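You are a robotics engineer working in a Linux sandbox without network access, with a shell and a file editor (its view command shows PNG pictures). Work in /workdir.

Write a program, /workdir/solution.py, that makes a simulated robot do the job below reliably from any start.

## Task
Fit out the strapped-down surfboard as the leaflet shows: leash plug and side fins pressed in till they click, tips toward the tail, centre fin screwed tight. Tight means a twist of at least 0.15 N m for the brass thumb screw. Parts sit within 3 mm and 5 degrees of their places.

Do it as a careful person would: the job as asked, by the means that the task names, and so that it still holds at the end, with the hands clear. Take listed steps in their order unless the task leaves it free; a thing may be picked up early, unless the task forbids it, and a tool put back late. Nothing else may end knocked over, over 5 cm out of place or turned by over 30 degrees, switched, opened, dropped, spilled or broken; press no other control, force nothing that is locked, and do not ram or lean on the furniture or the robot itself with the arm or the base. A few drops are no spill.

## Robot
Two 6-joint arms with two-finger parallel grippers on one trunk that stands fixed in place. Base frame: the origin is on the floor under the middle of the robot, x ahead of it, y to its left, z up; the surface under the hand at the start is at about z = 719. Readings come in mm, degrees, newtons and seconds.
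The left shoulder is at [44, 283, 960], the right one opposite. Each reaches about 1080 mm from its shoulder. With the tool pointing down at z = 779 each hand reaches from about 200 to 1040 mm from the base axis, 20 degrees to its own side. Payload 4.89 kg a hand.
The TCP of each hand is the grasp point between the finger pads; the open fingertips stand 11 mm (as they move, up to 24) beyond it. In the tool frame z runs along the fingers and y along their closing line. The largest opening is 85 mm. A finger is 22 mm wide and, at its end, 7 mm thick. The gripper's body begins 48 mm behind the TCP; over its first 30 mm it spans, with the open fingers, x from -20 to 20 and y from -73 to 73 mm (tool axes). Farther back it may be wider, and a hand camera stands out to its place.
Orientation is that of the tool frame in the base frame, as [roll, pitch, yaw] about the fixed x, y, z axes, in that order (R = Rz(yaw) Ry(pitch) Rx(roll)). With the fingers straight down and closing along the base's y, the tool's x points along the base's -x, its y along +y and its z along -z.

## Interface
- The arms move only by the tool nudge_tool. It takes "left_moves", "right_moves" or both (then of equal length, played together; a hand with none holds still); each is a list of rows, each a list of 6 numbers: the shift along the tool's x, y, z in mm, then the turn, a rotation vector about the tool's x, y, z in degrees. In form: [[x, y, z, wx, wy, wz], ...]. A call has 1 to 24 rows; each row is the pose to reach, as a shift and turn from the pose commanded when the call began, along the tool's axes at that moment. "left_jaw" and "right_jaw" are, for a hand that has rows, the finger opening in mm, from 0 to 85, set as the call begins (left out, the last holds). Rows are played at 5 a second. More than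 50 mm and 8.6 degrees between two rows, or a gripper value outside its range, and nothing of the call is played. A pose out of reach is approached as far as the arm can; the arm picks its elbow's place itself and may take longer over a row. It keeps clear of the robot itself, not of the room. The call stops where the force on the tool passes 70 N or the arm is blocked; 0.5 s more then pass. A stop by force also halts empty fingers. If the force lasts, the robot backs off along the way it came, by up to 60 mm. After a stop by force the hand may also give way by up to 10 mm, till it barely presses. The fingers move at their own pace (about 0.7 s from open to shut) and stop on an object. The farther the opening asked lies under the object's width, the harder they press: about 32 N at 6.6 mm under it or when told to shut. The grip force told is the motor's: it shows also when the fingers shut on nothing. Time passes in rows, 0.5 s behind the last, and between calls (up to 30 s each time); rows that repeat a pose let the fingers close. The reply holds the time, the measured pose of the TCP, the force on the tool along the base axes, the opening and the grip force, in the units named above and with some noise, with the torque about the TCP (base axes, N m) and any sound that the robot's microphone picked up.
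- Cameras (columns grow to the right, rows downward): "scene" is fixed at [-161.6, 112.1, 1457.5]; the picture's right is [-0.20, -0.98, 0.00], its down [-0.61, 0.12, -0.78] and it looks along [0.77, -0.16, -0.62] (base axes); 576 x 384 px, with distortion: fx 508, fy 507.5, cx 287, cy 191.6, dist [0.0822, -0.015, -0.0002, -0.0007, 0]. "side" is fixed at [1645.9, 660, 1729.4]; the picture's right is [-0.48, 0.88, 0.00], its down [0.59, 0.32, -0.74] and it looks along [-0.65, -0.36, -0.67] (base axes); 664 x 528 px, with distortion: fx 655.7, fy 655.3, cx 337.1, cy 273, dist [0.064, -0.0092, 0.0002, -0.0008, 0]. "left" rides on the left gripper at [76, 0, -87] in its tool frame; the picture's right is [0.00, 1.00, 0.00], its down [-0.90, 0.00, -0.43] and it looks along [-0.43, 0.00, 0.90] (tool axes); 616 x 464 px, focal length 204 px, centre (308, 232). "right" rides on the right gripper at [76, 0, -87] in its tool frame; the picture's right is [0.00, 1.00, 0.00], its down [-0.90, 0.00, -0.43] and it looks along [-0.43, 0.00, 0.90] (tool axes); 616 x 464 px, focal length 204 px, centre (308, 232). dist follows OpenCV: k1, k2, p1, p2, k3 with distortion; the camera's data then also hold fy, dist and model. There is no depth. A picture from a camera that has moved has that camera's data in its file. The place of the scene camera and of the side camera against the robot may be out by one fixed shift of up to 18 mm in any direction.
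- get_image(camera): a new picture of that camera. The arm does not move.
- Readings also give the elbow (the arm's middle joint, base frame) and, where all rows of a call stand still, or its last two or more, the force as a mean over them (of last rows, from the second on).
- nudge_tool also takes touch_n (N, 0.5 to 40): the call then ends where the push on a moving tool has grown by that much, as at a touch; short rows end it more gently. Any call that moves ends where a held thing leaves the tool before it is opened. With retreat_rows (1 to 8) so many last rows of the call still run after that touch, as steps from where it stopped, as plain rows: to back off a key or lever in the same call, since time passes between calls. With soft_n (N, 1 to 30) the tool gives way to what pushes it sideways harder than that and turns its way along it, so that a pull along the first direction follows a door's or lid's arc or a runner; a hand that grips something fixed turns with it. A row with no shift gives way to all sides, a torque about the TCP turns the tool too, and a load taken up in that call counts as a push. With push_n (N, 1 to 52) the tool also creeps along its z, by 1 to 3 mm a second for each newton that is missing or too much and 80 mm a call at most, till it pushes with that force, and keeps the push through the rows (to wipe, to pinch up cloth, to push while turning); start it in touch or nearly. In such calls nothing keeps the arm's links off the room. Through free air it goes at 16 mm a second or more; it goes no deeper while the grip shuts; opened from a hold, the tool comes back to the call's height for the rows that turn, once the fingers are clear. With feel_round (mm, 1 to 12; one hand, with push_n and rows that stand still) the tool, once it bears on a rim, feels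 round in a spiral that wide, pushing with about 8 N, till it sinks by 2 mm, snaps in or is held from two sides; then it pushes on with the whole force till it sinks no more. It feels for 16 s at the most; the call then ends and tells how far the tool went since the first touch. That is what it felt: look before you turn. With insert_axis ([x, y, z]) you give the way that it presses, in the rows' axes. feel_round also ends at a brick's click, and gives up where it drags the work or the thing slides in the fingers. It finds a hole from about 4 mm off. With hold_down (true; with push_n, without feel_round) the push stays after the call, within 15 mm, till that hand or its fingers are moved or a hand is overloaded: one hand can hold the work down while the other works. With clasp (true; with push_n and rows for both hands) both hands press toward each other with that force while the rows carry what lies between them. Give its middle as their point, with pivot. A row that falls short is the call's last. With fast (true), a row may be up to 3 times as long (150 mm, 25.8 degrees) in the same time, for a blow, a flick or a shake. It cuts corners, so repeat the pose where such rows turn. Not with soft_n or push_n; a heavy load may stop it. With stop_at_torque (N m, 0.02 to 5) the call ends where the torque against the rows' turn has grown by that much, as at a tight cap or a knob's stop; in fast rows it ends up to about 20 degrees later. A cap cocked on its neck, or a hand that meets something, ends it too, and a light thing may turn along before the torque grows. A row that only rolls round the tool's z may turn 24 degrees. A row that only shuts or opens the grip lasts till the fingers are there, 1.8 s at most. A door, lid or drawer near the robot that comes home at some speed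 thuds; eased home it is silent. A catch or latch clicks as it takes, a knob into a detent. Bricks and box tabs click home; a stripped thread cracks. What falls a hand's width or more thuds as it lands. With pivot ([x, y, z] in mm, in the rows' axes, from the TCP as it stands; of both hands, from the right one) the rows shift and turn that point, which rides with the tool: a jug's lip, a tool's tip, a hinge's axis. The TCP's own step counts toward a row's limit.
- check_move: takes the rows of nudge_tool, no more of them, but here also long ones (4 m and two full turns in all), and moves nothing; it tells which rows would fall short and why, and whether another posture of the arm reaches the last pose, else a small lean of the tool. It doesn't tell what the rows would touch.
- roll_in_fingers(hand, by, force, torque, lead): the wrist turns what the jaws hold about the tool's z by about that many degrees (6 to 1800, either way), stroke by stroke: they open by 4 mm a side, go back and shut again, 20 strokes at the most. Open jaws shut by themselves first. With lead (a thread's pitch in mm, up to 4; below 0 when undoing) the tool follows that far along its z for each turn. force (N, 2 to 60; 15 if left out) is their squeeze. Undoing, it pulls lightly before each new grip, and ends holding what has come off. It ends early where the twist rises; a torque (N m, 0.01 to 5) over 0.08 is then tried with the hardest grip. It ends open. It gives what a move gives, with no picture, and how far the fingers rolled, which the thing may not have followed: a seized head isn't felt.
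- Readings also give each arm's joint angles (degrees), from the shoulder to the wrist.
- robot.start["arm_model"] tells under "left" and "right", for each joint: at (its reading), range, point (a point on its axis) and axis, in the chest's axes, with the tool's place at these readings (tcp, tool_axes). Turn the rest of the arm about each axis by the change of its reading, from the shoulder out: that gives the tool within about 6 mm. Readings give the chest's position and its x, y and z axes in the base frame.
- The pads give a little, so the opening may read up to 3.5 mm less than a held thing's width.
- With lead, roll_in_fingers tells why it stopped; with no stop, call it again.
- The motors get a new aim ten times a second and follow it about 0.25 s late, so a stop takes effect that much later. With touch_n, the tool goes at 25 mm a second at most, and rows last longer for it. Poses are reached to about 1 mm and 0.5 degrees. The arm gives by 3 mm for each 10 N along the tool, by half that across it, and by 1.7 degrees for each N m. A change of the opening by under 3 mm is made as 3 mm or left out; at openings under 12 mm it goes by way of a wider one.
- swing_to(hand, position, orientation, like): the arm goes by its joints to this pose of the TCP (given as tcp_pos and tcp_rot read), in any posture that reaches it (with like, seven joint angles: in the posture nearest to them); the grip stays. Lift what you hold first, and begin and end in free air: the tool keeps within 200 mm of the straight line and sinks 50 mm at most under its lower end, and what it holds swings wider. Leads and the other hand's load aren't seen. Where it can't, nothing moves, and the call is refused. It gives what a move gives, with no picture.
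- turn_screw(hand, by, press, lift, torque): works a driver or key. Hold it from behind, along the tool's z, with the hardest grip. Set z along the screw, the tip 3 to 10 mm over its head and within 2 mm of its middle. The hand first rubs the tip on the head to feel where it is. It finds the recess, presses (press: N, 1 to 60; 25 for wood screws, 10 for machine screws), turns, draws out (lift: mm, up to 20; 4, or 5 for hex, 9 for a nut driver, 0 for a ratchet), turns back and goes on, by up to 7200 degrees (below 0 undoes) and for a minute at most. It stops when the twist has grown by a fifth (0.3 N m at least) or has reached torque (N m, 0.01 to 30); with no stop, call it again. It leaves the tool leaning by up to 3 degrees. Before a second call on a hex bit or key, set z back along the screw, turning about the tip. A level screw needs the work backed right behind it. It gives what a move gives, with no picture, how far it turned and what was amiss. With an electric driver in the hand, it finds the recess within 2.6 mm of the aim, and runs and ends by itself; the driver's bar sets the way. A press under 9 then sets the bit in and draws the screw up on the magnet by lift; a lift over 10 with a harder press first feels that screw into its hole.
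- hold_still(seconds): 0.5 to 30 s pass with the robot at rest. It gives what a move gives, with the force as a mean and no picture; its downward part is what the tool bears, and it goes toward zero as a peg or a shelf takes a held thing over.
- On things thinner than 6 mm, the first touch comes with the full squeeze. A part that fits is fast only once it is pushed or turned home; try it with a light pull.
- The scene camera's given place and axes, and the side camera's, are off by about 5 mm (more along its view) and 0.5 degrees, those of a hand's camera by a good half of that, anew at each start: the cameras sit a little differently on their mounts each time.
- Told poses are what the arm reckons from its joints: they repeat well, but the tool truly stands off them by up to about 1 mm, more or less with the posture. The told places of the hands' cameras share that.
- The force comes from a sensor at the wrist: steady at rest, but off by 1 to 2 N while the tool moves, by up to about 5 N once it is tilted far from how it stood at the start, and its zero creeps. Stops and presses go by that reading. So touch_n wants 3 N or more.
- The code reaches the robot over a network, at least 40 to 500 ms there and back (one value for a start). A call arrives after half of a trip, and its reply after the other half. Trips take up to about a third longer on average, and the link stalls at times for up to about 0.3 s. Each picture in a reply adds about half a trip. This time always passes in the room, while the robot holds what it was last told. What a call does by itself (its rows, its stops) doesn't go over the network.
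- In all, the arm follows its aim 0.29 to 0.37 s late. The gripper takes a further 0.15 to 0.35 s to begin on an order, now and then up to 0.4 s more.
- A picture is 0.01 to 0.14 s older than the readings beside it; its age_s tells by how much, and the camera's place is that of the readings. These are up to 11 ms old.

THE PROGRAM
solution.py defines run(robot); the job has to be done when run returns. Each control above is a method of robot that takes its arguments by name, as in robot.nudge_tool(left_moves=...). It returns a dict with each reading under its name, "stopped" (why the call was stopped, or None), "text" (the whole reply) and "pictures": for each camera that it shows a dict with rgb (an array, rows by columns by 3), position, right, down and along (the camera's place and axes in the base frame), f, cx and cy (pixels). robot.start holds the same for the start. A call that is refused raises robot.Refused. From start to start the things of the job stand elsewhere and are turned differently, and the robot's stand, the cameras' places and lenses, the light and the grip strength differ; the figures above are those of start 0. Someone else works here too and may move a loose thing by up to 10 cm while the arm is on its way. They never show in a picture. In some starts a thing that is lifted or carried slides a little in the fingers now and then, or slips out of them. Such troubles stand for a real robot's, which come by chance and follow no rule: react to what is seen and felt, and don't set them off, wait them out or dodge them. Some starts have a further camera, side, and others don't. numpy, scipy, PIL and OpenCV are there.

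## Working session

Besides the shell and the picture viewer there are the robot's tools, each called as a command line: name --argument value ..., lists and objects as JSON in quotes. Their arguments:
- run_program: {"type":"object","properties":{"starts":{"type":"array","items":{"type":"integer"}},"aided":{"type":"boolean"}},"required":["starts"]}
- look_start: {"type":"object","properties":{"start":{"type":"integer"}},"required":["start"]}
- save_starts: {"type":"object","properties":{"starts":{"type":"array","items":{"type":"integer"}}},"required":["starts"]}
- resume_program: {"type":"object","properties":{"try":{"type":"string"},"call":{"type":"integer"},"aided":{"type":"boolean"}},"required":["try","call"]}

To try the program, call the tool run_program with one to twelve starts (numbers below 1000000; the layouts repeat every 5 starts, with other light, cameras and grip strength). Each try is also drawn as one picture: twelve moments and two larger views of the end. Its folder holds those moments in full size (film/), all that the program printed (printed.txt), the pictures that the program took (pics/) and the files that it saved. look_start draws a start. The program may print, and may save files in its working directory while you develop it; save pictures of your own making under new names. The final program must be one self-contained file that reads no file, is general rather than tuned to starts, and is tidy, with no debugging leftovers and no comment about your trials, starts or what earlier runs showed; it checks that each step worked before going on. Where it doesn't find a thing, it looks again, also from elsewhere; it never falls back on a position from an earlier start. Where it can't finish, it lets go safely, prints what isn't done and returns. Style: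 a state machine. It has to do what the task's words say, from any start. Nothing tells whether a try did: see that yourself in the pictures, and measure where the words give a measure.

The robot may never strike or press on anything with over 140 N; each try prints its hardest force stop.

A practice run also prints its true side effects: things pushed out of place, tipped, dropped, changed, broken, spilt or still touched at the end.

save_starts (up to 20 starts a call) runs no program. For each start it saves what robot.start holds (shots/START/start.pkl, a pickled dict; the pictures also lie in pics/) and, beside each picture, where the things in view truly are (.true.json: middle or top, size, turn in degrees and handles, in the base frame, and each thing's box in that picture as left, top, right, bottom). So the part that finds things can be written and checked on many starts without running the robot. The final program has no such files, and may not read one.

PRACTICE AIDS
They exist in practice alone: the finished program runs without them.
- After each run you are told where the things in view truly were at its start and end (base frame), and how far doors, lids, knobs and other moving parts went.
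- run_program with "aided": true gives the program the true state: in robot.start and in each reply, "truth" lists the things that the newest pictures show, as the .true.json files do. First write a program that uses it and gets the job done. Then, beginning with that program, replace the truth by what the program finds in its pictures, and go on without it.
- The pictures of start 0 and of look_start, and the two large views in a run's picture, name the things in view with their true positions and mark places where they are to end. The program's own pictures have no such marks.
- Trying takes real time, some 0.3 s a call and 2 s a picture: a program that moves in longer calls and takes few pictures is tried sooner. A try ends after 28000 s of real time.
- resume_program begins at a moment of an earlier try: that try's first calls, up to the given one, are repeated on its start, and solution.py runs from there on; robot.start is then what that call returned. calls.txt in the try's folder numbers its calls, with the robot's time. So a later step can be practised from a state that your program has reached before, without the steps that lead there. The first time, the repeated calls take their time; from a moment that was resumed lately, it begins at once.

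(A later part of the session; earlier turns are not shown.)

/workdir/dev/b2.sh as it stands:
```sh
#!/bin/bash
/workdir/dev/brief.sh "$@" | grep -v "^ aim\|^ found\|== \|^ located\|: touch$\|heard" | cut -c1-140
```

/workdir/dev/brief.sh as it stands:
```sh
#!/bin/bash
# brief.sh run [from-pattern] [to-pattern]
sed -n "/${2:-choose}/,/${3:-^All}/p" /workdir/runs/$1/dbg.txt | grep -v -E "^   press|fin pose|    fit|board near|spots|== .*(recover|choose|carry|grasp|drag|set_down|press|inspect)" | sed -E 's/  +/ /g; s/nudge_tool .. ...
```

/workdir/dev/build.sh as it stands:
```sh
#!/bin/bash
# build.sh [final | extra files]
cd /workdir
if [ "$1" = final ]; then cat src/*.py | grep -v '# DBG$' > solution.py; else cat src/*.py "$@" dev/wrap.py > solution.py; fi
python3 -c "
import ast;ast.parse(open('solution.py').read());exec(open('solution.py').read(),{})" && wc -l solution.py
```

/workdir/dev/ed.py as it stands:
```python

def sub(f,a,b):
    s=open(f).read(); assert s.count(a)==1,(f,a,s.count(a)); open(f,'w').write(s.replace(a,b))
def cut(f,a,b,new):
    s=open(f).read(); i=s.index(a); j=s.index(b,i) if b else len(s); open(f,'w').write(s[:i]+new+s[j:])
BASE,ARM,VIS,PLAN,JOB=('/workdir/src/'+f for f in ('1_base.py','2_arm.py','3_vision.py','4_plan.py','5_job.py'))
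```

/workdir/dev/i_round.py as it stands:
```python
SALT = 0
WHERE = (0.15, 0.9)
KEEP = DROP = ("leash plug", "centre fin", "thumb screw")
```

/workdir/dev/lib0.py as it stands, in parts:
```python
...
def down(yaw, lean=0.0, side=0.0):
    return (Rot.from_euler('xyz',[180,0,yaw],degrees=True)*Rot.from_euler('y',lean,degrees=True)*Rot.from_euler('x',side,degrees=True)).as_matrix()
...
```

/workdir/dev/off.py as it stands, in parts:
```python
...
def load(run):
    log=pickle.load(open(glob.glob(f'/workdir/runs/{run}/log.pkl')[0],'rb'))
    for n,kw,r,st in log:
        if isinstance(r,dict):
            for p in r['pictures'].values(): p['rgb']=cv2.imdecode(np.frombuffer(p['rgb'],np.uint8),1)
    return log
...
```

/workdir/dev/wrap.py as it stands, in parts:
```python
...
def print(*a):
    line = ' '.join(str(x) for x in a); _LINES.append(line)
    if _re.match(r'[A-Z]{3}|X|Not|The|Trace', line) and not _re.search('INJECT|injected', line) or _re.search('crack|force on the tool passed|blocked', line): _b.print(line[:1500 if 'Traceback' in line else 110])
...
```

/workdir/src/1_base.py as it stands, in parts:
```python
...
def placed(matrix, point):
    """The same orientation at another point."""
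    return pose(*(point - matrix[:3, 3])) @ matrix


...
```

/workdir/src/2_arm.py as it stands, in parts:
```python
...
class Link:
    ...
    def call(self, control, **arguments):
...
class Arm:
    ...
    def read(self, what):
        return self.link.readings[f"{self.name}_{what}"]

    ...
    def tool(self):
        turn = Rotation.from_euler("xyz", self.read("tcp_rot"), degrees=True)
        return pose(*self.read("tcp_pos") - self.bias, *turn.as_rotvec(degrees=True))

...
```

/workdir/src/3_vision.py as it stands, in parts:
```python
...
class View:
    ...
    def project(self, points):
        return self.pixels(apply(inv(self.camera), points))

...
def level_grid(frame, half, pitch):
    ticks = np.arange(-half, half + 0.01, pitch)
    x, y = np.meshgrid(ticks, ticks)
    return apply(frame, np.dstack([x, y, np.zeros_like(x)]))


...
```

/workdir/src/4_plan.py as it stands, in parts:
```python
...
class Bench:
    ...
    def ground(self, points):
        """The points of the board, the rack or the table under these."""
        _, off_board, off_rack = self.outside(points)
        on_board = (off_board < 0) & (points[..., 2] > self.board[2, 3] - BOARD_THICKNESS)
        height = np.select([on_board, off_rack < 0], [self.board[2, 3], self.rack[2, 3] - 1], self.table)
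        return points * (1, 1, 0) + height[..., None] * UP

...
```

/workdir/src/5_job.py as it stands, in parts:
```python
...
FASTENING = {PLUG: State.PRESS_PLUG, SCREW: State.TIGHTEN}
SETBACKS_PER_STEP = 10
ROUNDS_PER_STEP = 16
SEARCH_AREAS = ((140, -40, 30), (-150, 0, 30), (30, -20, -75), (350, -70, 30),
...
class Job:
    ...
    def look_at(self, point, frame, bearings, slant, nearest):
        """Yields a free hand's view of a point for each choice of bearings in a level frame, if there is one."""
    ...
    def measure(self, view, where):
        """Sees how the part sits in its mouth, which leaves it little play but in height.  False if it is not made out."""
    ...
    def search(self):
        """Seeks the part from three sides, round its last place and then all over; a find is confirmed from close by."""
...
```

```bash
cd /workdir && for s in 55 51 54; do echo "--- $s"; dev/b2.sh 041_start$s 0 999 | grep -v "^ press\|^ deep\|^ roll\|^ shut\|^ sits\|^ hole" | cut -c1-130; done; sed -n '/#24[0-9]/,+12p' runs/041_start46/dbg.txt | head -30 | cut -c1-150
```

```text
--- 55
survey 3 0.44765157 [364 -72 -71 0 0 -0 ]
left [1.27 -2.33 -2 -0.26 0.21 -0.14] 0.99 1513 [710 106 809 -0 -0 -128]
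right [-1.33 0.84 -3.63 0.11 -0.22 -0.01] 0.97 1118 [710 105 809 -0 -0 -128]
right rack 0.5968374 [-2.67 -1.53 0.34 0 0 0.01] 0.8432510885341074 [355 -69 -71 0 0 0.01]
Edge -2.254504603120097 0.95 184
leash plug right cost 205 g0 lean 0 0 to [-0 0 14.] final
 expect E[710 106 838] y51 t0.1 f830 24 T[710 105 839] y-129 t0 f830
 proud 0.02840993109396095
centre fin left cost 210 g0 lean 0 0 to [-113 0 1.] final
 shown [-7.88 0.1 -38 -0 5.07 0 ] 0.81 102 3 E[788 203 891] y-128 t5.0 f811 T[789 203 890] y-129 t4 f808
 expect E[786 201 903] y-128 t0.1 f829 3.6 T[786 200 902] y-129 t2 f825
centre fin left cost 212 g0 lean 1 0 to [-113 0 1.] final
 expect E[787 201 904] y-128 t0.3 f829 6.5 T[787 200 904] y-129 t1 f829
thumb screw left cost 201 g0 lean 0 0 to [-201 0 23.] final
 expect E[836 263 844] y-8.8 t0.2 f829 23 T[837 263 845] y-109 t0 f829
 #154 roll_in_fingers ['stopped: the twist at the wrist rose to the torque asked for']
far front fin left cost 243 g30 lean 30 30 to [-300 135 1.] final
 expect E[996 246 893] y-128 t0.1 f829 4.3 T[997 246 893] y-129 t0 f830
near front fin left cost 211 g0 lean 0 0 to [-300 -135 1.] final
 expect E[785 415 892] y-128 t0.1 f829 4.8 T[786 415 886] y-129 t0 f822
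far rear fin left cost 210 g0 lean 0 0 to [-150 110 1.] final
 #210  row 16 (left hand): the held thing left the tool
CARRY: the part slipped out of the left hand
Found yellow 0.87 214 [161 100 -87.] E[687 -84 722] y-138 t90 f722 T[688 -85 722] y-138 t91 f717
far rear fin right cost 1423 g300 lean 5 5 to [280 -126 -69.] 
 expect E[458 -1 760] y-18 t90 f759 70 T[457 -2 757] y-18 t95 f749
Found yellow 0.59 144 [244 -131 -69.] E[457 -1.5 740] y-18 t90 f740 T[457 -2 740] y-18 t91 f735
far rear fin left cost 918 g500E lean 30 62 to [-150 -110 1.] 
 in hand [-0.81 0.59 -2.92 -0.03 0.17 0.26] 0.81
 expect E[713 284 879] y-128 t0.4 f826 50 T[714 284 880] y-129 t2 f826
far rear fin left cost 212 g0 lean 0 0 to [-150 110 1.] final
 expect E[884 147 881] y-128 t0.1 f829 4.1 T[884 146 857] y-129 t0 f803
ENTER: the yellow touches too early
 shown [0.4 -0 -25 0 0.77 -0 ] 0.83 114 3 E[883 146 881] y-128 t0.9 f828 T[884 146 882] y-129 t0 f829
 expect E[884 146 882] y-128 t0.2 f829 4.1 T[885 146 882] y-129 t1 f828
far rear fin left cost 212 g0 lean 1 0 to [-150 110 1.] final
 expect E[884 146 882] y-128 t0.3 f829 5.3 T[884 146 883] y-129 t1 f829
near rear fin left cost 211 g0 lean 0 0 to [-150 -110 1.] final
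 expect E[712 284 882] y-128 t0.1 f830 5.3 T[713 285 883] y-129 t1 f829
All parts are fitted.
--- 51
survey 4 0.53004 [346 -72 -71 0 0 0 ]
left [0.81 -0.78 -1.44 0.03 0.03 0.37] 0.99 1515 [726 196 805 -0 -0 -122]
right [-2.43 -0.74 0.87 0.42 -0.29 0.27] 0.97 727 [726 195 805 -0 -0 -122]
right rack 0.58986974 [5.91 -0.66 0.35 0 0 -0.33] 0.8107255520504731 [355 -68 -71 0 0 -0.33]
Edge 1.2799335595751131 0.96 205
leash plug left cost 211 g0 lean 0 0 to [-0 0 14.] final
 #51  row 18 (left hand): the held thing left the tool
CARRY: the part slipped out of the left hand
Found leash plug 0.83 124 [156 -61 -79.] E[592 97 726] y-138 t90 f715 T[592 98 728] y-48 t90 f711
leash plug left cost 299 g90 lean 45 45 to [-80 -55 17.] 
 expect E[722 293 832] y-122 t0.2 f824 23 T[722 293 833] y176 t0 f824
Found leash plug 0.82 187 [-79 -54 9.] E[722 292 813] y-5.0 t0.0 f805 T[722 293 815] y176 t0 f806
leash plug left cost 207 g0 lean 0 0 to [-0 0 14.] final
 expect E[726 195 833] y57 t0.4 f825 24 T[725 196 834] y-122 t0 f825
 proud 0.4595313714386293
centre fin left cost 210 g0 lean 0 0 to [-113 0 1.] final
 expect E[791 299 900 ] y-122 t0.1 f825 6.3 T[791 300 901] y-122 t0 f826
thumb screw left cost 201 g0 lean 0 0 to [-201 0 23.] final
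 expect E[833 366 839] y-2.4 t0.1 f825 22 T[839 367 842] y-107 t0 f826
ENTER: the thumb screw does not go in
 shown [6.93 0 -0.52 -0 -3.26 -0 ] 0.69 54 3 E[839 363 864] y-1.9 t3.4 f850 T[837 364 867] y-107 t1 f852
 expect E[833 365 839] y17 t0.2 f825 22 T[831 365 843] y-87 t4 f826
 #356 roll_in_fingers ['stopped: the twist at the wrist rose to the torque asked for']
far front fin left cost 235 g25 lean 25 25 to [-300 135 1.] final
 expect E[994 367 888] y-122 t0.0 f825 4.5 T[994 368 889] y-122 t0 f826
near front fin left cost 211 g0 lean 0 0 to [-300 -135 1.] final
 expect E[765 512 888] y-122 t0.0 f825 5.1 T[766 514 889] y-122 t0 f826
far rear fin left cost 210 g0 lean 0 0 to [-150 110 1.] final
 expect E[894 256 878] y-122 t0.1 f825 5.1 T[894 256 879] y-123 t1 f826
near rear fin left cost 211 g0 lean 0 0 to [-150 -110 1.] final
 expect E[708 373 878] y-122 t0.0 f826 5.1 T[709 375 879] y-122 t1 f826
All parts are fitted.
--- 54
survey 4 0.5595545 [352 -78 -71 0 0 0 ]
left [0.28 0.09 3.33 -0.34 -0.14 0.19] 0.99 1482 [698 193 808 -0 -0 -120]
right [-2.14 -0.66 -3.88 0.03 0.23 0.05] 0.97 884 [697 194 807 -0 -0 -120 ]
right rack 0.6563479 [1.75 -0.85 0.61 0 0 0.04] 0.8240601503759398 [355 -69 -71 0 0 0.04]
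Edge -1.4404185475857503 0.96 197
leash plug right cost 213 g5 lean 0 0 to [0 0 14.] final
 expect E[698 194 836] y59 t0.2 f828 23 T[698 194 837] y-122 t0 f828
 proud 0.13767729275366491
centre fin left cost 210 g0 lean 0 0 to [-113 0 1.] final
 expect E[760 299 903] y-120 t0.1 f828 5.5 T[761 299 886] y-121 t2 f808
ENTER: the teal touches too early
 shown [0.62 0 -17 0 -0.44 -0 ] 0.83 163 3 E[760 298 910] y-120 t0.5 f835 T[761 299 910] y-121 t1 f834
 expect E[760 299 903] y-120 t0.2 f828 5.5 T[761 299 903] y-121 t1 f827
thumb screw left cost 201 g0 lean 0 0 to [-201 0 23.] final
 expect E[800 367 842] y-0.8 t0.2 f827 23 T[801 367 844] y-101 t0 f828
 #139 roll_in_fingers ['stopped: the twist at the wrist rose to the torque asked for']
far front fin left cost 216 g5 lean 5 5 to [-300 135 1.] final
 expect E[961 374 892.] y-120 t0.0 f828 4.4 T[961 374 880] y-121 t0 f816
near front fin left cost 211 g0 lean 0 0 to [-300 -135 1.] final
 expect E[728 511 892 ] y-120 t0.1 f828 5.1 T[729 511 892] y-121 t0 f829
far rear fin left cost 210 g0 lean 0 0 to [-150 110 1.] final
 #208  row 5 (left hand): the held thing left the tool
CARRY: the part slipped out of the left hand
Found yellow 0.83 201 [359 -121 -69.] E[411 -56 739] y-118 t90 f739 T[412 -56 739] y-119 t91 f734
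far rear fin right cost 1423 g300 lean 5 5 to [280 -125 -69.] 
 expect E[463 51 759] y-10 t89 f759 70 T[462 51 759] y-9 t91 f754
Found yellow 0.78 191 [245 -131 -69.] E[462 50 739] y-9.5 t90 f739 T[462 51 739] y-9 t91 f734
far rear fin left cost 922 g500E lean 20 71 to [-150 -110 1.] 
 in hand [1.77 1.86 -0.8 -0.39 0.45 0.09] 0.64
 expect E[675 368 879] y-120 t0.5 f826 50 T[680 370 877] y-122 t8 f824
ENTER: the yellow does not go in
 shown [-3.08 7.41 -3.04 8.15 -0.6 -2.49] 0.76 80 3 E[681 373 901] y-123 t8.2 f849 T[682 374 902] y-122 t8 f848
 in hand [0.37 0.51 -0.01 -0.08 -0.64 0.34] 0.77
 expect E[675 371 881] y-120 t0.5 f828 49 T[675 372 881] y-119 t1 f827
far rear fin left cost 212 g0 lean 0 0 to [-150 110 1.] final
 expect E[864 259 881] y-120 t0.1 f828 5.1 T[865 260 881] y-121 t0 f828
near rear fin left cost 210 g0 lean 0 0 to [-150 -110 1.] final
 expect E[674 371 881 ] y-120 t0.2 f828 5.1 T[675 371 879] y-121 t0 f825
All parts are fitted.
      #245 nudge_tool ['heard: snap', 'stopped in row 3 (left hand): the force on the tool passed its limit at 70 N (the readings are from after the s
   press [  0.22   0.02 -11.5 ] tool over mouth 26.7 F [ 0.78 -0.17  0.87] 0.0
   press [  0.22   0.02 -11.5 ] tool over mouth 26.7 F [ 0.74 -1.3   5.55] 0.0
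   press [  0.22   0.02 -11.6 ] tool over mouth 26.6 F [ 1.11 -2.44  9.84] 0.0
   press [  0.22   0.02 -11.6 ] tool over mouth 26.6 F [ 1.72 -4.07 15.95] 0.0
   press [  0.17   0.11 -11.8 ] tool over mouth 26.4 F [ 3.95 -6.8  20.33] 0.0
   proud 0.10165886804168167
== #251 t=736 inspect
  board near [-0.16  0.55 -0.14  0.    0.    0.11] 1.0 51
  sits leash plug [-0.    0.02  0.01  0.    0.    0.  ] 0.92 49 paint 0.81 left [-24.86 108.82 129.46] T[727 196 799] y59 t1 f790
== #253 t=740 choose
== #253 t=740 choose
centre fin left cost 210 g0 lean 0 0 to [-113.    0.    1.] final
```

```bash
cd /workdir && grep -l "force on the tool passed" runs/*/dbg.txt | while read f; do echo "$f"; grep -B4 -m1 "force on the tool passed" $f | cut -c1-130; done | head -70; cat > /tmp/t2.py <<'E'
import glob,re
out=[]
for f in sorted(glob.glob('/workdir/runs/0[2-4]*/dbg.txt')):
    L=open(f).read().split('\n')
    for i,l in enumerate(L):
        if 'press_plug' in l:
            F=0
            for m in L[i+1:i+40]:
                if 'snap' in m: out.append((round(F),'STOP' if 'passed' in m else '')); break
                if m.startswith('=='): break
                k=re.search(r'press .* F \[(.*?)\]',m)
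                if k: F=float(k[1].split()[2])
print(sorted(out))
E
python3 /tmp/t2.py | tr -d "' "
```

```text
runs/011_start12/dbg.txt
   press [ 0.1   0.02 -6.5 ] tool over mouth 31.3 F [-0.55 -1.57 16.24] 0.0
   press [ 0.08  0.11 -7.  ] tool over mouth 30.8 F [-0.19 -2.46 19.82] 0.0
   press [ 0.05  0.31 -7.5 ] tool over mouth 30.3 F [ 0.28 -3.16 23.27] 0.0
   press [-0.02  0.1  -8.  ] tool over mouth 29.8 F [ 0.84 -1.86 26.5 ] 0.0
      #69 nudge_tool ['heard: snap', 'stopped in row 3 (right hand): the force on the tool passed its limit at 70 N (the readings 
runs/014_start28/dbg.txt
    fit 0.86 77 paint 0.33 [-314.45 -152.53  -44.66   -6.14   -5.18   -0.34] 8
    fit 0.7 92 paint 0.59 [-295.61 -133.64   56.1     1.07  152.59   -0.89] 153
    fit 0.72 81 paint 0.11 [-269.3  -136.     37.64  156.44    2.71  -60.06] 136
  found orange side fin 0.86 [-310. -148.    1.] E[745.3 138.1 815.4] y-104.1 t8.0 f747.9 T[753 117 863] y-104 t0 f799
      #221 nudge_tool ['stopped in row 12 (left hand): the force on the tool passed its limit at 84 N (the readings are from after
runs/027_start9/dbg.txt
   aim [0. 0.] at [-0.09 -0.23] 4.6 F [ 0.26 -0.44  1.47] False
== #359 t=1077 press_plug
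  board near [-0.05 -0.55 -0.15  0.    0.    0.2 ] 0.91 63
  sits leash plug [ -0.18  -0.41  -1.56   0.     0.   -13.  ] 0.77 41 left [-74.6  -11.25 133.84] T[703 202 817] y-133 t0 f808
      #364 nudge_tool ['stopped in row 6 (left hand): the force on the tool passed its limit at 70 N (the readings are from after 
runs/028_start40/dbg.txt
   press [-0.2   0.09 -5.7 ] tool over mouth 32.3 F [ 3.82 -1.08 12.46] 0.0
   press [ 0.22  0.05 -6.5 ] tool over mouth 31.5 F [ 4.84 -1.31 16.13] 0.0
   press [ 0.22  0.05 -7.  ] tool over mouth 31.0 F [ 5.72 -1.58 19.58] 0.0
   press [ 0.22  0.05 -7.4 ] tool over mouth 30.6 F [ 6.67 -1.85 23.3 ] 0.0
      #72 nudge_tool ['heard: snap', 'stopped in row 3 (right hand): the force on the tool passed its limit at 70 N (the readings 
runs/028_start43/dbg.txt
== #157 t=366 show
  shown [-2.11 -0.   -0.54  0.   -2.6   0.  ] 0.12 16 3 E[845.5 -72.1 971.4] y-104.4 t2.8 f894.9 T[843 -80 924] y-104 t9 f836
SHOW: the teal centre fin is not made out in the fingers
== #163 t=374 give_up
      #167 nudge_tool ['stopped in row 15 (right hand): the force on the tool passed its limit at 94 N (the readings are from afte
runs/038_start0/dbg.txt
== #681 t=1782 locate
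== #686 t=1814 grasp
  shut 4.5 28.8 [-1.74  1.6   0.89] [-0.89 -0.82 -1.68 -0.63 -0.02 -0.14]
== #689 t=1823 carry
      #692 nudge_tool ['stopped in row 23 (left hand): the force on the tool passed its limit at 82 N (the readings are from after
runs/041_start46/dbg.txt
   press [ 0.15  0.33 -5.7 ] tool over mouth 32.5 F [ 1.35 -2.13 13.42] 0.0
   press [ 0.22  0.02 -6.  ] tool over mouth 32.2 F [ 0.89 -1.   15.31] 0.0
   press [-0.02  0.22 -7.2 ] tool over mouth 31.0 F [ 3.32 -2.9  20.9 ] 0.0
   press [ 0.12  0.19 -7.4 ] tool over mouth 30.8 F [ 1.89 -2.93 23.36] 0.0
      #245 nudge_tool ['heard: snap', 'stopped in row 3 (left hand): the force on the tool passed its limit at 70 N (the readings 
[(10,),(11,),(11,),(11,),(11,),(12,),(12,),(12,),(12,),(12,),(14,),(14,),(15,),(15,),(15,),(15,),(15,),(16,),(16,),(16,),(16,),(16,),(17,),(17,),(18,),(18,),(19,),(20,),(20,),(21,),(21,),(23,),(23,),(23,STOP),(23,STOP),(24,),(24,),(24,),(24,)]
```

```bash
cd /workdir && dev/build.sh final && awk 'length>120{print FILENAME": "FNR": "length}' solution.py | wc -l; for f in src/*.py; do grep -v '# DBG$' $f | awk 'length>120{print}'; done; python3 - <<'E'
import ast,re,collections
s=open('/workdir/solution.py').read(); t=ast.parse(s)
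names=collections.Counter(re.findall(r'[A-Za-z_]\w*',re.sub(r'"""(.|\n)*?"""|#.*','',s)))
for n in ast.walk(t):
    for x in ([n.name] if isinstance(n,(ast.FunctionDef,ast.ClassDef)) else [n.id] if isinstance(n,ast.Name) and isinstance(n.ctx,ast.Store) else [n.attr] if isinstance(n,ast.Attribute) and isinstance(n.ctx,ast.Store) else [n.arg] if isinstance(n,ast.arg) else [a.asname or a.name for a in n.names] if isinstance(n,(ast.Import,ast.ImportFrom)) else []):
        if names[x]<2: print('unused',x)
for f in ast.walk(t):
    if isinstance(f,ast.FunctionDef):
        st={n.id for n in ast.walk(f) if isinstance(n,ast.Name) and isinstance(n.ctx,ast.Store)}|{a.arg for a in f.args.args}; ld={n.id for n in ast.walk(f) if isinstance(n,ast.Name) and isinstance(n.ctx,ast.Load)}
        if st-ld-{'_','self'}: print(f.name,st-ld-{'_','self'})
E
python3 -m pyflakes solution.py 2>&1 | head
```

```text
1895 solution.py
8
            inner, outer = (view.project(middles + radius * (x * across + y * np.cross(ray, across))) for radius in (8.5, 17))
        deck = self.ground(level_grid(placed(self.board, np.r_[point[:2], self.board[2, 3]]), 0.7 * norm(point - eye), 4))
        """Moves the held part to an offset just over the rim and feels down.  False if walls keep it from that offset."""
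        """Presses a side fin till it clicks and the centre fin till it bottoms; one to be taken anew is only stood in."""
        """Sees how the part sits in its mouth, which leaves it little play but in height.  False if it is not made out."""
            stopped = self.link.call("roll_in_fingers", hand=arm.name, by=720, force=20, torque=0.25, lead=0.4)["stopped"]
        if not any(self.measure(view, where) for view in self.look_at(middle, bench.board, ((90, -90), (60,), (-120,)), 55, 170)):
        """Seeks the part from three sides, round its last place and then all over; a find is confirmed from close by."""
unused survey
unused calibrate
unused study_rack
unused choose
unused locate
unused drag
unused grasp
unused set_down
unused enter
unused press_fin
unused press_plug
unused tighten
unused inspect
unused recover
unused show
unused search
unused give_up
unused finish
any_edge {'outer'}
python3.13: No module named pyflakes
```

```bash
cd /workdir && cat > /tmp/e.py <<'E'
exec(open('/workdir/dev/ed.py').read())
sub(VIS,'''            inner, outer = (view.project(middles + radius * (x * across + y * np.cross(ray, across))) for radius in (8.5, 17))
''','''            outward = x * across + y * np.cross(ray, across)
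            inner, outer = (view.project(middles + radius * outward) for radius in (8.5, 17))
''')
sub(PLAN,'''        deck = self.ground(level_grid(placed(self.board, np.r_[point[:2], self.board[2, 3]]), 0.7 * norm(point - eye), 4))
''','''        over = placed(self.board, np.r_[point[:2], self.board[2, 3]])
        deck = self.ground(level_grid(over, 0.7 * norm(point - eye), 4))
''')
sub(JOB,'"""Moves the held part to an offset just over the rim and feels down.  False if walls keep it from that offset."""','"""Moves the held part to an offset just over the rim and feels down.  False if walls keep it from there."""')
sub(JOB,'"""Presses a side fin till it clicks and the centre fin till it bottoms; one to be taken anew is only stood in."""','"""Presses a side fin till it clicks, the centre fin till it bottoms; one to be taken anew is only stood in."""')
sub(JOB,'"""Sees how the part sits in its mouth, which leaves it little play but in height.  False if it is not made out."""','"""Sees how the part sits in its mouth, which leaves little play but in height.  False if it is not made out."""')
sub(JOB,'''            stopped = self.link.call("roll_in_fingers", hand=arm.name, by=720, force=20, torque=0.25, lead=0.4)["stopped"]
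            print('   roll', self.link.readings.get('fingers rolled'), stopped, arm.tool[2, 3] - self.site[2, 3], arm.force)  # DBG
            if stopped:
                break
        self.part.fastened = "rose to the torque" in str(stopped)
''','''            reply = self.link.call("roll_in_fingers", hand=arm.name, by=720, force=20, torque=SCREW_TWIST, lead=0.4)
            print('   roll', reply.get('fingers rolled'), reply["stopped"], arm.tool[2, 3] - self.site[2, 3], arm.force)  # DBG
            if reply["stopped"]:
                break
        self.part.fastened = "rose to the torque" in str(reply["stopped"])
''')
sub(JOB,'SETBACKS_PER_STEP = 10\n','SCREW_TWIST = 0.25      # N m; 0.15 counts as tight\nSETBACKS_PER_STEP = 10\n')
sub(JOB,'''        if not any(self.measure(view, where) for view in self.look_at(middle, bench.board, ((90, -90), (60,), (-120,)), 55, 170)):
''','''        views = self.look_at(middle, bench.board, ((90, -90), (60,), (-120,)), 55, 170)
        if not any(self.measure(view, where) for view in views):
''')
sub(JOB,'"""Seeks the part from three sides, round its last place and then all over; a find is confirmed from close by."""','"""Seeks the part from three sides, round its last place and then all over, and confirms a find from close by."""'.replace(', and confirms a find from close by','; confirms a find from close by'))
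E
python3 /tmp/e.py;  for f in src/*.py; do grep -v '# DBG$' $f | awk 'length>120{print}'; done; sed -i 's/SALT = 0/SALT = 5/' dev/i_round.py; dev/build.sh dev/i_round.py dev/inject.py; grep -h -A8 "tighten$" runs/041_start4[4-7]/dbg.txt | grep "roll\|sits" | cut -c1-170; python3 - <<'E'
import pickle
log=pickle.load(open('/workdir/runs/041_start44/log.pkl','rb'))
print([r['text'] for n,kw,r,st in log if n=='roll_in_fingers'][-1])
E
```

```text
2021 solution.py
  sits thumb screw [0.04 0.19 5.18 0.   0.   0.  ] 0.9 56 paint 0.75 left [-76.98  -0.22 117.36] T[801 367 815] y-103 t0 f800
   roll 720.0 None 37.60266545567765 [0.1  0.37 0.32]
   roll 720.0 None 37.202665455677675 [-0.07  0.07 -0.06]
      #122 roll_in_fingers ['stopped: the twist at the wrist rose to the torque asked for']
   roll 670.0 the twist at the wrist rose to the torque asked for 36.702665455677675 [ 0.06  0.11 -0.04]
  sits thumb screw [ 0.06  0.15  5.21  0.    0.   -0.  ] 0.84 51 paint 0.74 left [-74.59  -2.38 115.48] T[837 262 817] y-65 t0 f801
   roll 720.0 None 36.050583131344865 [ 0.15 -0.55 -0.21]
   roll 720.0 None 34.45058313134484 [-0.91 -0.2   0.07]
      #161 roll_in_fingers ['stopped: the twist at the wrist rose to the torque asked for']
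   roll 685.0 the twist at the wrist rose to the torque asked for 33.65058313134489 [ 0.04 -0.07 -0.28]
  sits thumb screw [-0.11  0.14  3.71  0.    0.    0.  ] 0.77 48 paint 0.89 left [-73.51   0.07 119.93] T[833 367 813] y-106 t0 f798
   roll 720.0 None 38.12799598643812 [-0.36 -1.11 -0.26]
   roll 720.0 None 37.62799598643812 [-0.41 -0.69 -0.35]
      #296 roll_in_fingers ['stopped: the twist at the wrist rose to the torque asked for']
   roll 671.0 the twist at the wrist rose to the torque asked for 36.227995986438145 [-0.62 -0.48  0.03]
  sits thumb screw [ 0.06  0.05  4.76  0.    0.   -0.  ] 0.94 58 paint 0.8 left [-78.07  -1.21 121.84] T[861  75 822] y-83 t0 f807
   roll 720.0 None 37.42318226649354 [-0.17  1.03 -0.45]
   roll 720.0 None 36.32318226649352 [-0.13  0.   -0.82]
      #164 roll_in_fingers ['stopped: the twist at the wrist rose to the torque asked for']
   roll 674.0 the twist at the wrist rose to the torque asked for 35.02318226649356 [-0.22 -0.46 -0.76]
t: 481.0
left_tcp_pos: [800.4, 366.2, 844.7]
left_tcp_rot: [179.5, -0.5, 117.8]
left_wrist_force: [0.2, 0.5, -0.2]
left_mean force: [0.31, 0.34, -0.21]
left_wrist_torque: [-0.06, 0.04, 0.02]
left_grip_width: 34.6
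left_gripper_force: 0.2
left_joint angles: [-6.0, 42.3, 0.0, 76.5, 119.0, 90.6, -68.3]
left_elbow: [345.1, 442.9, 1274.1]
right_tcp_pos: [449.9, -599.8, 1099.8]
right_tcp_rot: [-179.9, -0.2, 136.9]
right_wrist_force: [-0.6, -0.2, 0.3]
right_mean force: [-0.7, -0.31, 0.39]
right_wrist_torque: [0.04, -0.09, 0.01]
right_grip_width: 84.8
right_gripper_force: 0.1
right_joint angles: [-42.9, -11.0, 0.0, 106.1, 94.9, 90.1, 0.2]
right_elbow: [5.1, -359.0, 1377.0]
chest position: [-0.0, -0.0, 960.0]
chest axes: [[1.0, 0.0, 0.0], [0.0, 1.0, 0.0], [0.0, 0.0, 1.0]]
fingers rolled: 670.0
strokes: 6
stopped: the twist at the wrist rose to the torque asked for
```

run_program --starts '[105,106,107,108,109,110,111,112,113,114]' --aided true

```text
start 105: the program ran to its end; ended at 1767 s after 512 calls; force stops 0; side effects: fin screw on the floor; picture: runs/042_start105/film.png
truly, at the start (base frame, mm): teal centre fin middle [439.0, -121.0, 798.0], turned -129.0 degrees; orange side fin middle [386.0, -103.0, 787.0], turned -129.0 degrees; orange side fin middle [510.0, -203.0, 787.0], turned -129.0 degrees; yellow side fin middle [346.0, -68.0, 776.0], turned -129.0 degrees; yellow side fin middle [470.0, -168.0, 776.0], turned -129.0 degrees; brass thumb screw middle [415.0, 11.0, 741.0], turned -129.0 degrees; red leash plug middle [465.0, -30.0, 746.0], turned -133.0 degrees; leaflet middle [791.0, -195.0, 852.0], turned -130.0 degrees
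truly, at the end (base frame, mm): teal centre fin middle [787.0, 201.0, 869.0], turned -129.0 degrees; orange side fin middle [386.0, -103.0, 787.0], turned -129.0 degrees; orange side fin middle [510.0, -203.0, 787.0], turned -129.0 degrees; yellow side fin middle [346.0, -68.0, 776.0], turned -129.0 degrees; yellow side fin middle [470.0, -168.0, 776.0], turned -129.0 degrees; brass thumb screw middle [1765.0, 372.0, 8.0], turned 12.0 degrees; red leash plug middle [710.0, 106.0, 803.0], turned 51.0 degrees
CARRY: the part slipped out of the left hand
The thumb screw is nowhere to be seen.
SKIP thumb screw
Not done: thumb screw
snaps 1 tight 0

start 106: the program ran to its end; ended at 555 s after 193 calls; force stops 0; side effects: none; picture: runs/042_start106/film.png
truly, at the start (base frame, mm): teal centre fin middle [485.0, -61.0, 794.0], turned -122.0 degrees; orange side fin middle [429.0, -50.0, 783.0], turned -122.0 degrees; orange side fin middle [564.0, -134.0, 783.0], turned -122.0 degrees; yellow side fin middle [386.0, -20.0, 773.0], turned -122.0 degrees; yellow side fin middle [521.0, -104.0, 773.0], turned -122.0 degrees; brass thumb screw middle [444.0, 67.0, 737.0], turned -122.0 degrees; red leash plug middle [494.0, 32.0, 743.0], turned -117.0 degrees; leaflet middle [876.0, -130.0, 848.0], turned -108.0 degrees
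truly, at the end (base frame, mm): teal centre fin middle [756.0, 277.0, 809.0], turned 97.0 degrees; orange side fin middle [429.0, -50.0, 783.0], turned -122.0 degrees; orange side fin middle [564.0, -134.0, 783.0], turned -122.0 degrees; yellow side fin middle [386.0, -20.0, 773.0], turned -122.0 degrees; yellow side fin middle [521.0, -104.0, 773.0], turned -122.0 degrees; brass thumb screw middle [444.0, 67.0, 737.0], turned -122.0 degrees; red leash plug middle [727.0, 196.0, 800.0], turned -121.0 degrees; truck hanger middle [258.0, -737.0, 795.0], turned -122.0 degrees; leaflet middle [580.0, -878.0, 848.0], turned -122.0 degrees
CARRY: the left arm stopped: stopped in row 6 (left hand): the force on the tool changed by as much as was ask
SHOW: the teal centre fin is not made out in the fingers
SHOW: the teal centre fin is not made out in the fingers
SHOW: the teal centre fin is not made out in the fingers
SKIP centre fin
Not done: centre fin, thumb screw
snaps 1 tight 0

start 107: the program ran to its end; ended at 967 s after 281 calls; force stops 0; side effects: none; picture: runs/042_start107/film.png
truly, at the start (base frame, mm): teal centre fin middle [708.0, -456.0, 804.0], turned -99.0 degrees; orange side fin middle [653.0, -467.0, 793.0], turned -99.0 degrees; orange side fin middle [810.0, -492.0, 793.0], turned -99.0 degrees; yellow side fin middle [601.0, -457.0, 782.0], turned -99.0 degrees; yellow side fin middle [758.0, -481.0, 782.0], turned -99.0 degrees; brass thumb screw middle [621.0, -354.0, 746.0], turned -99.0 degrees; red leash plug middle [678.0, -368.0, 752.0], turned -101.0 degrees
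truly, at the end (base frame, mm): teal centre fin middle [848.0, -4.0, 875.0], turned -99.0 degrees; orange side fin middle [653.0, -467.0, 793.0], turned -99.0 degrees; orange side fin middle [810.0, -492.0, 793.0], turned -99.0 degrees; yellow side fin middle [601.0, -457.0, 782.0], turned -99.0 degrees; yellow side fin middle [757.0, -482.0, 782.0], turned -99.0 degrees; brass thumb screw middle [861.0, 75.0, 818.0], turned -97.0 degrees; red leash plug middle [830.0, -124.0, 809.0], turned -99.0 degrees
CARRY: the part slipped out of the right hand
CARRY: the part slipped out of the right hand
CARRY: the part slipped out of the right hand
snaps 1 tight 1

start 108: the program ran to its end; ended at 1546 s after 324 calls; force stops 0; side effects: none; picture: runs/042_start108/film.png
truly, at the start (base frame, mm): teal centre fin middle [665.0, -516.0, 801.0], turned -104.0 degrees; orange side fin middle [608.0, -522.0, 790.0], turned -104.0 degrees; orange side fin middle [763.0, -560.0, 790.0], turned -104.0 degrees; yellow side fin middle [557.0, -507.0, 779.0], turned -104.0 degrees; yellow side fin middle [712.0, -545.0, 779.0], turned -104.0 degrees; brass thumb screw middle [586.0, -406.0, 743.0], turned -104.0 degrees; red leash plug middle [645.0, -427.0, 749.0], turned -110.0 degrees
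truly, at the end (base frame, mm): teal centre fin middle [843.0, -78.0, 872.0], turned -104.0 degrees; orange side fin middle [608.0, -522.0, 790.0], turned -104.0 degrees; orange side fin middle [763.0, -560.0, 790.0], turned -104.0 degrees; yellow side fin middle [557.0, -507.0, 779.0], turned -104.0 degrees; yellow side fin middle [712.0, -545.0, 779.0], turned -104.0 degrees; brass thumb screw middle [858.0, -2.0, 827.0], turned -55.0 degrees; red leash plug middle [815.0, -196.0, 806.0], turned -104.0 degrees
SET_DOWN: the part slipped out of the left hand
GRASP: the part slipped out of the left hand
TIGHTEN: the thumb screw did not come tight
TIGHTEN: the thumb screw did not come tight
SKIP thumb screw
Not done: thumb screw
snaps 1 tight 0

start 109: the program ran to its end; ended at 1064 s after 326 calls; force stops 0; side effects: none; picture: runs/042_start109/film.png
truly, at the start (base frame, mm): teal centre fin middle [462.0, -69.0, 797.0], turned -121.0 degrees; orange side fin middle [406.0, -59.0, 786.0], turned -121.0 degrees; orange side fin middle [543.0, -140.0, 786.0], turned -121.0 degrees; yellow side fin middle [362.0, -30.0, 775.0], turned -121.0 degrees; yellow side fin middle [498.0, -111.0, 775.0], turned -121.0 degrees; brass thumb screw middle [419.0, 59.0, 739.0], turned -121.0 degrees; red leash plug middle [456.0, 25.0, 745.0], turned -123.0 degrees
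truly, at the end (base frame, mm): teal centre fin middle [760.0, 299.0, 868.0], turned -121.0 degrees; orange side fin middle [406.0, -59.0, 786.0], turned -121.0 degrees; orange side fin middle [543.0, -140.0, 786.0], turned -121.0 degrees; yellow side fin middle [362.0, -30.0, 775.0], turned -121.0 degrees; yellow side fin middle [498.0, -111.0, 775.0], turned -121.0 degrees; brass thumb screw middle [801.0, 367.0, 811.0], turned 165.0 degrees; red leash plug middle [698.0, 194.0, 802.0], turned 59.0 degrees; truck hanger middle [249.0, -749.0, 798.0], turned -121.0 degrees; leaflet middle [574.0, -884.0, 851.0], turned -121.0 degrees
snaps 1 tight 1

start 110: the program ran to its end; ended at 741 s after 247 calls; force stops 0; side effects: none; picture: runs/042_start110/film.png
truly, at the start (base frame, mm): teal centre fin middle [439.0, -121.0, 798.0], turned -129.0 degrees; orange side fin middle [386.0, -103.0, 787.0], turned -129.0 degrees; orange side fin middle [510.0, -203.0, 787.0], turned -129.0 degrees; yellow side fin middle [346.0, -68.0, 776.0], turned -129.0 degrees; yellow side fin middle [470.0, -168.0, 776.0], turned -129.0 degrees; brass thumb screw middle [415.0, 11.0, 741.0], turned -129.0 degrees; red leash plug middle [465.0, -30.0, 746.0], turned -133.0 degrees; leaflet middle [791.0, -195.0, 852.0], turned -130.0 degrees
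truly, at the end (base frame, mm): teal centre fin middle [419.0, 118.0, 723.0], turned 72.0 degrees; orange side fin middle [386.0, -103.0, 787.0], turned -129.0 degrees; orange side fin middle [510.0, -203.0, 787.0], turned -129.0 degrees; yellow side fin middle [346.0, -68.0, 776.0], turned -129.0 degrees; yellow side fin middle [470.0, -168.0, 776.0], turned -129.0 degrees; brass thumb screw middle [415.0, 11.0, 741.0], turned -129.0 degrees; red leash plug middle [710.0, 106.0, 803.0], turned -130.0 degrees
LOCATE: there is no clear way for the right arm
LOCATE: there is no clear way for the right arm
LOCATE: there is no clear way for the right arm
LOCATE: there is no clear way for the right arm
SKIP centre fin
Not done: centre fin, thumb screw
snaps 1 tight 0

start 111: the program ran to its end; ended at 920 s after 275 calls; force stops 0; side effects: none; picture: runs/042_start111/film.png
truly, at the start (base frame, mm): teal centre fin middle [485.0, -61.0, 794.0], turned -122.0 degrees; orange side fin middle [429.0, -50.0, 783.0], turned -122.0 degrees; orange side fin middle [564.0, -134.0, 783.0], turned -122.0 degrees; yellow side fin middle [386.0, -20.0, 773.0], turned -122.0 degrees; yellow side fin middle [521.0, -104.0, 773.0], turned -122.0 degrees; brass thumb screw middle [444.0, 67.0, 737.0], turned -122.0 degrees; red leash plug middle [494.0, 32.0, 743.0], turned -117.0 degrees; leaflet middle [876.0, -130.0, 848.0], turned -108.0 degrees
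truly, at the end (base frame, mm): teal centre fin middle [790.0, 300.0, 866.0], turned -122.0 degrees; orange side fin middle [429.0, -50.0, 783.0], turned -122.0 degrees; orange side fin middle [564.0, -134.0, 783.0], turned -122.0 degrees; yellow side fin middle [386.0, -20.0, 773.0], turned -122.0 degrees; yellow side fin middle [521.0, -104.0, 773.0], turned -122.0 degrees; brass thumb screw middle [833.0, 367.0, 809.0], turned 76.0 degrees; red leash plug middle [727.0, 196.0, 800.0], turned 56.0 degrees; truck hanger middle [258.0, -737.0, 795.0], turned -122.0 degrees; leaflet middle [580.0, -878.0, 848.0], turned -122.0 degrees
snaps 1 tight 1

start 112: the program ran to its end; ended at 1153 s after 323 calls; force stops 0; side effects: none; picture: runs/042_start112/film.png
truly, at the start (base frame, mm): teal centre fin middle [708.0, -456.0, 804.0], turned -99.0 degrees; orange side fin middle [653.0, -467.0, 793.0], turned -99.0 degrees; orange side fin middle [810.0, -492.0, 793.0], turned -99.0 degrees; yellow side fin middle [601.0, -457.0, 782.0], turned -99.0 degrees; yellow side fin middle [758.0, -481.0, 782.0], turned -99.0 degrees; brass thumb screw middle [621.0, -354.0, 746.0], turned -99.0 degrees; red leash plug middle [678.0, -368.0, 752.0], turned -101.0 degrees
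truly, at the end (base frame, mm): teal centre fin middle [849.0, -4.0, 875.0], turned -99.0 degrees; orange side fin middle [653.0, -467.0, 793.0], turned -99.0 degrees; orange side fin middle [810.0, -492.0, 793.0], turned -99.0 degrees; yellow side fin middle [601.0, -457.0, 782.0], turned -99.0 degrees; yellow side fin middle [758.0, -481.0, 782.0], turned -99.0 degrees; brass thumb screw middle [861.0, 75.0, 818.0], turned -67.0 degrees; red leash plug middle [830.0, -124.0, 809.0], turned 81.0 degrees
snaps 1 tight 1

start 113: the program ran to its end; ended at 1180 s after 344 calls; force stops 0; side effects: none; picture: runs/042_start113/film.png
truly, at the start (base frame, mm): teal centre fin middle [665.0, -516.0, 801.0], turned -104.0 degrees; orange side fin middle [608.0, -522.0, 790.0], turned -104.0 degrees; orange side fin middle [763.0, -560.0, 790.0], turned -104.0 degrees; yellow side fin middle [557.0, -507.0, 779.0], turned -104.0 degrees; yellow side fin middle [712.0, -545.0, 779.0], turned -104.0 degrees; brass thumb screw middle [586.0, -406.0, 743.0], turned -104.0 degrees; red leash plug middle [645.0, -427.0, 749.0], turned -110.0 degrees
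truly, at the end (base frame, mm): teal centre fin middle [844.0, -77.0, 872.0], turned -104.0 degrees; orange side fin middle [608.0, -522.0, 790.0], turned -104.0 degrees; orange side fin middle [763.0, -560.0, 790.0], turned -104.0 degrees; yellow side fin middle [557.0, -507.0, 779.0], turned -104.0 degrees; yellow side fin middle [712.0, -545.0, 779.0], turned -104.0 degrees; brass thumb screw middle [863.0, 0.0, 815.0], turned -126.0 degrees; red leash plug middle [815.0, -196.0, 806.0], turned -105.0 degrees
LOCATE: the leash plug is no longer where it was
snaps 1 tight 1

start 114: the program ran to its end; ended at 1065 s after 299 calls; force stops 0; side effects: none; picture: runs/042_start114/film.png
truly, at the start (base frame, mm): teal centre fin middle [462.0, -69.0, 797.0], turned -121.0 degrees; orange side fin middle [406.0, -59.0, 786.0], turned -121.0 degrees; orange side fin middle [543.0, -140.0, 786.0], turned -121.0 degrees; yellow side fin middle [362.0, -30.0, 775.0], turned -121.0 degrees; yellow side fin middle [498.0, -111.0, 775.0], turned -121.0 degrees; brass thumb screw middle [419.0, 59.0, 739.0], turned -121.0 degrees; red leash plug middle [456.0, 25.0, 745.0], turned -123.0 degrees
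truly, at the end (base frame, mm): teal centre fin middle [760.0, 298.0, 868.0], turned -121.0 degrees; orange side fin middle [406.0, -59.0, 786.0], turned -121.0 degrees; orange side fin middle [543.0, -140.0, 786.0], turned -121.0 degrees; yellow side fin middle [362.0, -30.0, 775.0], turned -121.0 degrees; yellow side fin middle [498.0, -111.0, 775.0], turned -121.0 degrees; brass thumb screw middle [801.0, 367.0, 811.0], turned -58.0 degrees; red leash plug middle [698.0, 194.0, 802.0], turned -122.0 degrees; truck hanger middle [249.0, -749.0, 798.0], turned -121.0 degrees; leaflet middle [574.0, -884.0, 851.0], turned -121.0 degrees
snaps 1 tight 1
```

```bash
cd /workdir && for s in 105 106 108 110; do echo "--- $s"; dev/b2.sh 042_start$s 40 999 | grep -v "^ press\|^ deep\|^ hole\|^Found.* 0.0 0" | tail -$([ $s = 108 ] && echo 34 || echo 15) | cut -c1-130; done
```

```text
--- 105
CARRY: injected
Found thumb screw 0.84 86 [-102 -100 6.] E[696 247 825] y180 t180 f810 T[415 11 741] y-129 t0 f725
thumb screw left cost 568 g90 lean 45 45 to [-286 -58 11.] 
 shut 22 35 [-0.73 -0.69 0.01] [-0.24 -0.37 -0.27 -0.08 0.1 -0.28]
 #317  row 23 (left hand): the held thing left the tool
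CARRY: the part slipped out of the left hand
Found thumb screw 0.33 57 [320 -193 -57.] E[367 -27 747] y-33 t62 f739 T[1765 372 8] y12 t62 f-11
Found thumb screw 0.31 61 [373 -90 -60.] E[412 -119 748] y-123 t90 f737 T[1765 372 8] y12 t62 f-11
Found thumb screw 0.31 55 [304 62 -79.] E[558 -169 730] y-0.3 t90 f719 T[1765 372 8] y12 t62 f-11
Found thumb screw 0.32 59 [362 -67 -59.] E[423 -138 745] y-149 t62 f737 T[1765 372 8] y12 t62 f-11
Found thumb screw 0.41 83 [308 50 -65.] E[548 -161 739] y149 t62 f731 T[1765 372 8] y12 t62 f-11
Found thumb screw 0.38 63 [305 55 -60.] E[553 -161 748] y-29 t90 f737 T[1765 372 8] y12 t62 f-11
The thumb screw is nowhere to be seen.
SKIP thumb screw
Not done: thumb screw
--- 106
centre fin left cost 210 g0 lean 0 0 to [-113 -0 1.] final
 shut 6.5 44 [-0.26 0.16 0.5 ] [0.09 -0.12 -0.23 -0.1 -0 0.3 ]
INJECT [267 -37 64.]
CARRY: injected
Found teal 0.91 208 [262 -36 -2.] E[567 10 808] y-123 t0.4 f733 T[568 10 808] y-123 t0 f734
centre fin left cost 211 g0 lean 0 0 to [-113 -0 1.] final
 shut 6.5 43 [-0.53 -0.37 0.71] [-0.14 -0.31 -0.12 -0.16 -0.16 -0.27]
 shown [-17 0 13 -0 4 0 ] 0.15 17 3 E[798 311 938] y-122 t3.9 f859 T[750 235 909] y59 t98 f808
SHOW: the teal is not made out in the fingers
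 shown [-16 0.17 9.35 -0 1.32 0 ] 0.23 31 3 E[799 312 938] y-122 t1.2 f863 T[750 235 914] y59 t97 f814
SHOW: the teal is not made out in the fingers
 shown [-3.62 0.12 16 0 -1.82 0 ] 0.2 28 3 E[794 304 950] y-122 t2.0 f874 T[751 235 919] y59 t97 f819
SHOW: the teal is not made out in the fingers
SKIP
Not done:, thumb screw
--- 108
Found thumb screw 0.88 116 [-72 -135 6.] E[700 -93 828] y180 t180 f813 T[700 -93 827] y95 t180 f812
thumb screw left cost 566 g90 lean 45 45 to [-287 -55 11.] 
 shut 22 38 [-0.29 0.04 0.48] [0.13 -0.06 -0.01 -0.1 -0 0 ]
 expect E[826 80 843] y166 t90 f832 22 T[827 81 842] y-14 t90 f826
 #204  row 3 (left hand): the held thing left the tool
SET_DOWN: the part slipped out of the left hand
Found thumb screw 0.84 90 [-291 -100 6.] E[786 111 828] y180 t180 f813 T[787 111 827] y-34 t180 f812
thumb screw left cost 566 g90 lean 45 45 to [-287 -55 11.] 
 shut 22 38 [-0.19 -0.08 0.8 ] [-0.19 -0.26 -0.4 0.07 0.1 0.07]
 #234  row 8 (left hand): the held thing left the tool
GRASP: the part slipped out of the left hand
Found thumb screw 0.75 137 [-299 -126 5.] E[764 125 806] y-173 t0.0 f792 T[764 125 827] y-70 t180 f812
thumb screw right cost 232 g0 lean 0 0 to [-201 -0 23.] final
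 shut 23 37 [-0.98 -0.6 5.3 ] [-0.09 -0.21 -2.37 -0 -0.1 -0.04]
 expect E[863 -0.2 846] y36 t0.1 f832 23 T[864 0 866] y-60 t180 f851
 sits thumb screw [-0.18 1.9 -3.01 0 0 0 ] 0.76 47 paint 0.81 right [-72 -3.6 117] T[864 -3 827] y-65 t180 f812
 roll 720 None 38 [-0.16 0.06 -0.39]
 roll 720 None 37 [-0.08 -0.08 -0.38]
 roll 720 None 38 [0.18 -0.38 -0.29]
 roll 720 None 39 [0.2 0.04 -0.26]
 roll 720 None 37 [0.42 -0.28 -0.25]
 roll 720 None 38 [0.06 -0.06 -0.51]
TIGHTEN: the thumb screw did not come tight
Found thumb screw 0.79 137 [-199 -0 5.] E[862 -2.1 806] y-103 t0.0 f791 T[862 -2 827] y-57 t180 f812
 sits thumb screw [-0.14 -0.36 -4.22 0 0 -0 ] 0.84 52 paint 0.86 right [-71 -1.44 118] T[862 -2 827] y-57 t180 f812
 roll 720 None 38 [-0.26 -0.19 -0.15]
 roll 720 None 38 [-0.2 -0.38 -0.16]
 roll 720 None 38 [-0.17 -0.19 -0.31]
 roll 720 None 39 [-0.46 -0.39 -0.64]
 roll 720 None 39 [0.06 -0.22 -0.52]
 roll 720 None 40 [-0.22 -0.32 -0.6 ]
TIGHTEN: the thumb screw did not come tight
SKIP thumb screw
Not done: thumb screw
--- 110
 dragged 19 [1.97 1.58 10 ] 83
Found teal 0.85 300 [153 -237 -86.] E[418 118 723 ] y71 t90 f723 T[419 118 723] y72 t91 f717
centre fin right cost 363 g150E lean 40 53 to [-113 0 1.] final
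LOCATE: there is no clear way for the right arm
Found teal 0.86 306 [153 -236 -86.] E[418 118 723 ] y71 t90 f723 T[419 118 723] y72 t91 f717
centre fin right cost 384 g170E lean 40 53 to [-113 0 1.] final
LOCATE: there is no clear way for the right arm
Found teal 0.87 308 [153 -236 -86.] E[418 118 723 ] y71 t90 f723 T[419 118 723] y72 t91 f717
centre fin right cost 443 g150E lean 40 53 to [-113 0 1.] final
LOCATE: there is no clear way for the right arm
Found teal 0.85 302 [153 -236 -86.] E[418 118 723 ] y71 t90 f723 T[419 118 723] y72 t91 f717
centre fin right cost 464 g170E lean 40 53 to [-113 0 1.] final
LOCATE: there is no clear way for the right arm
SKIP
Not done:, thumb screw
```

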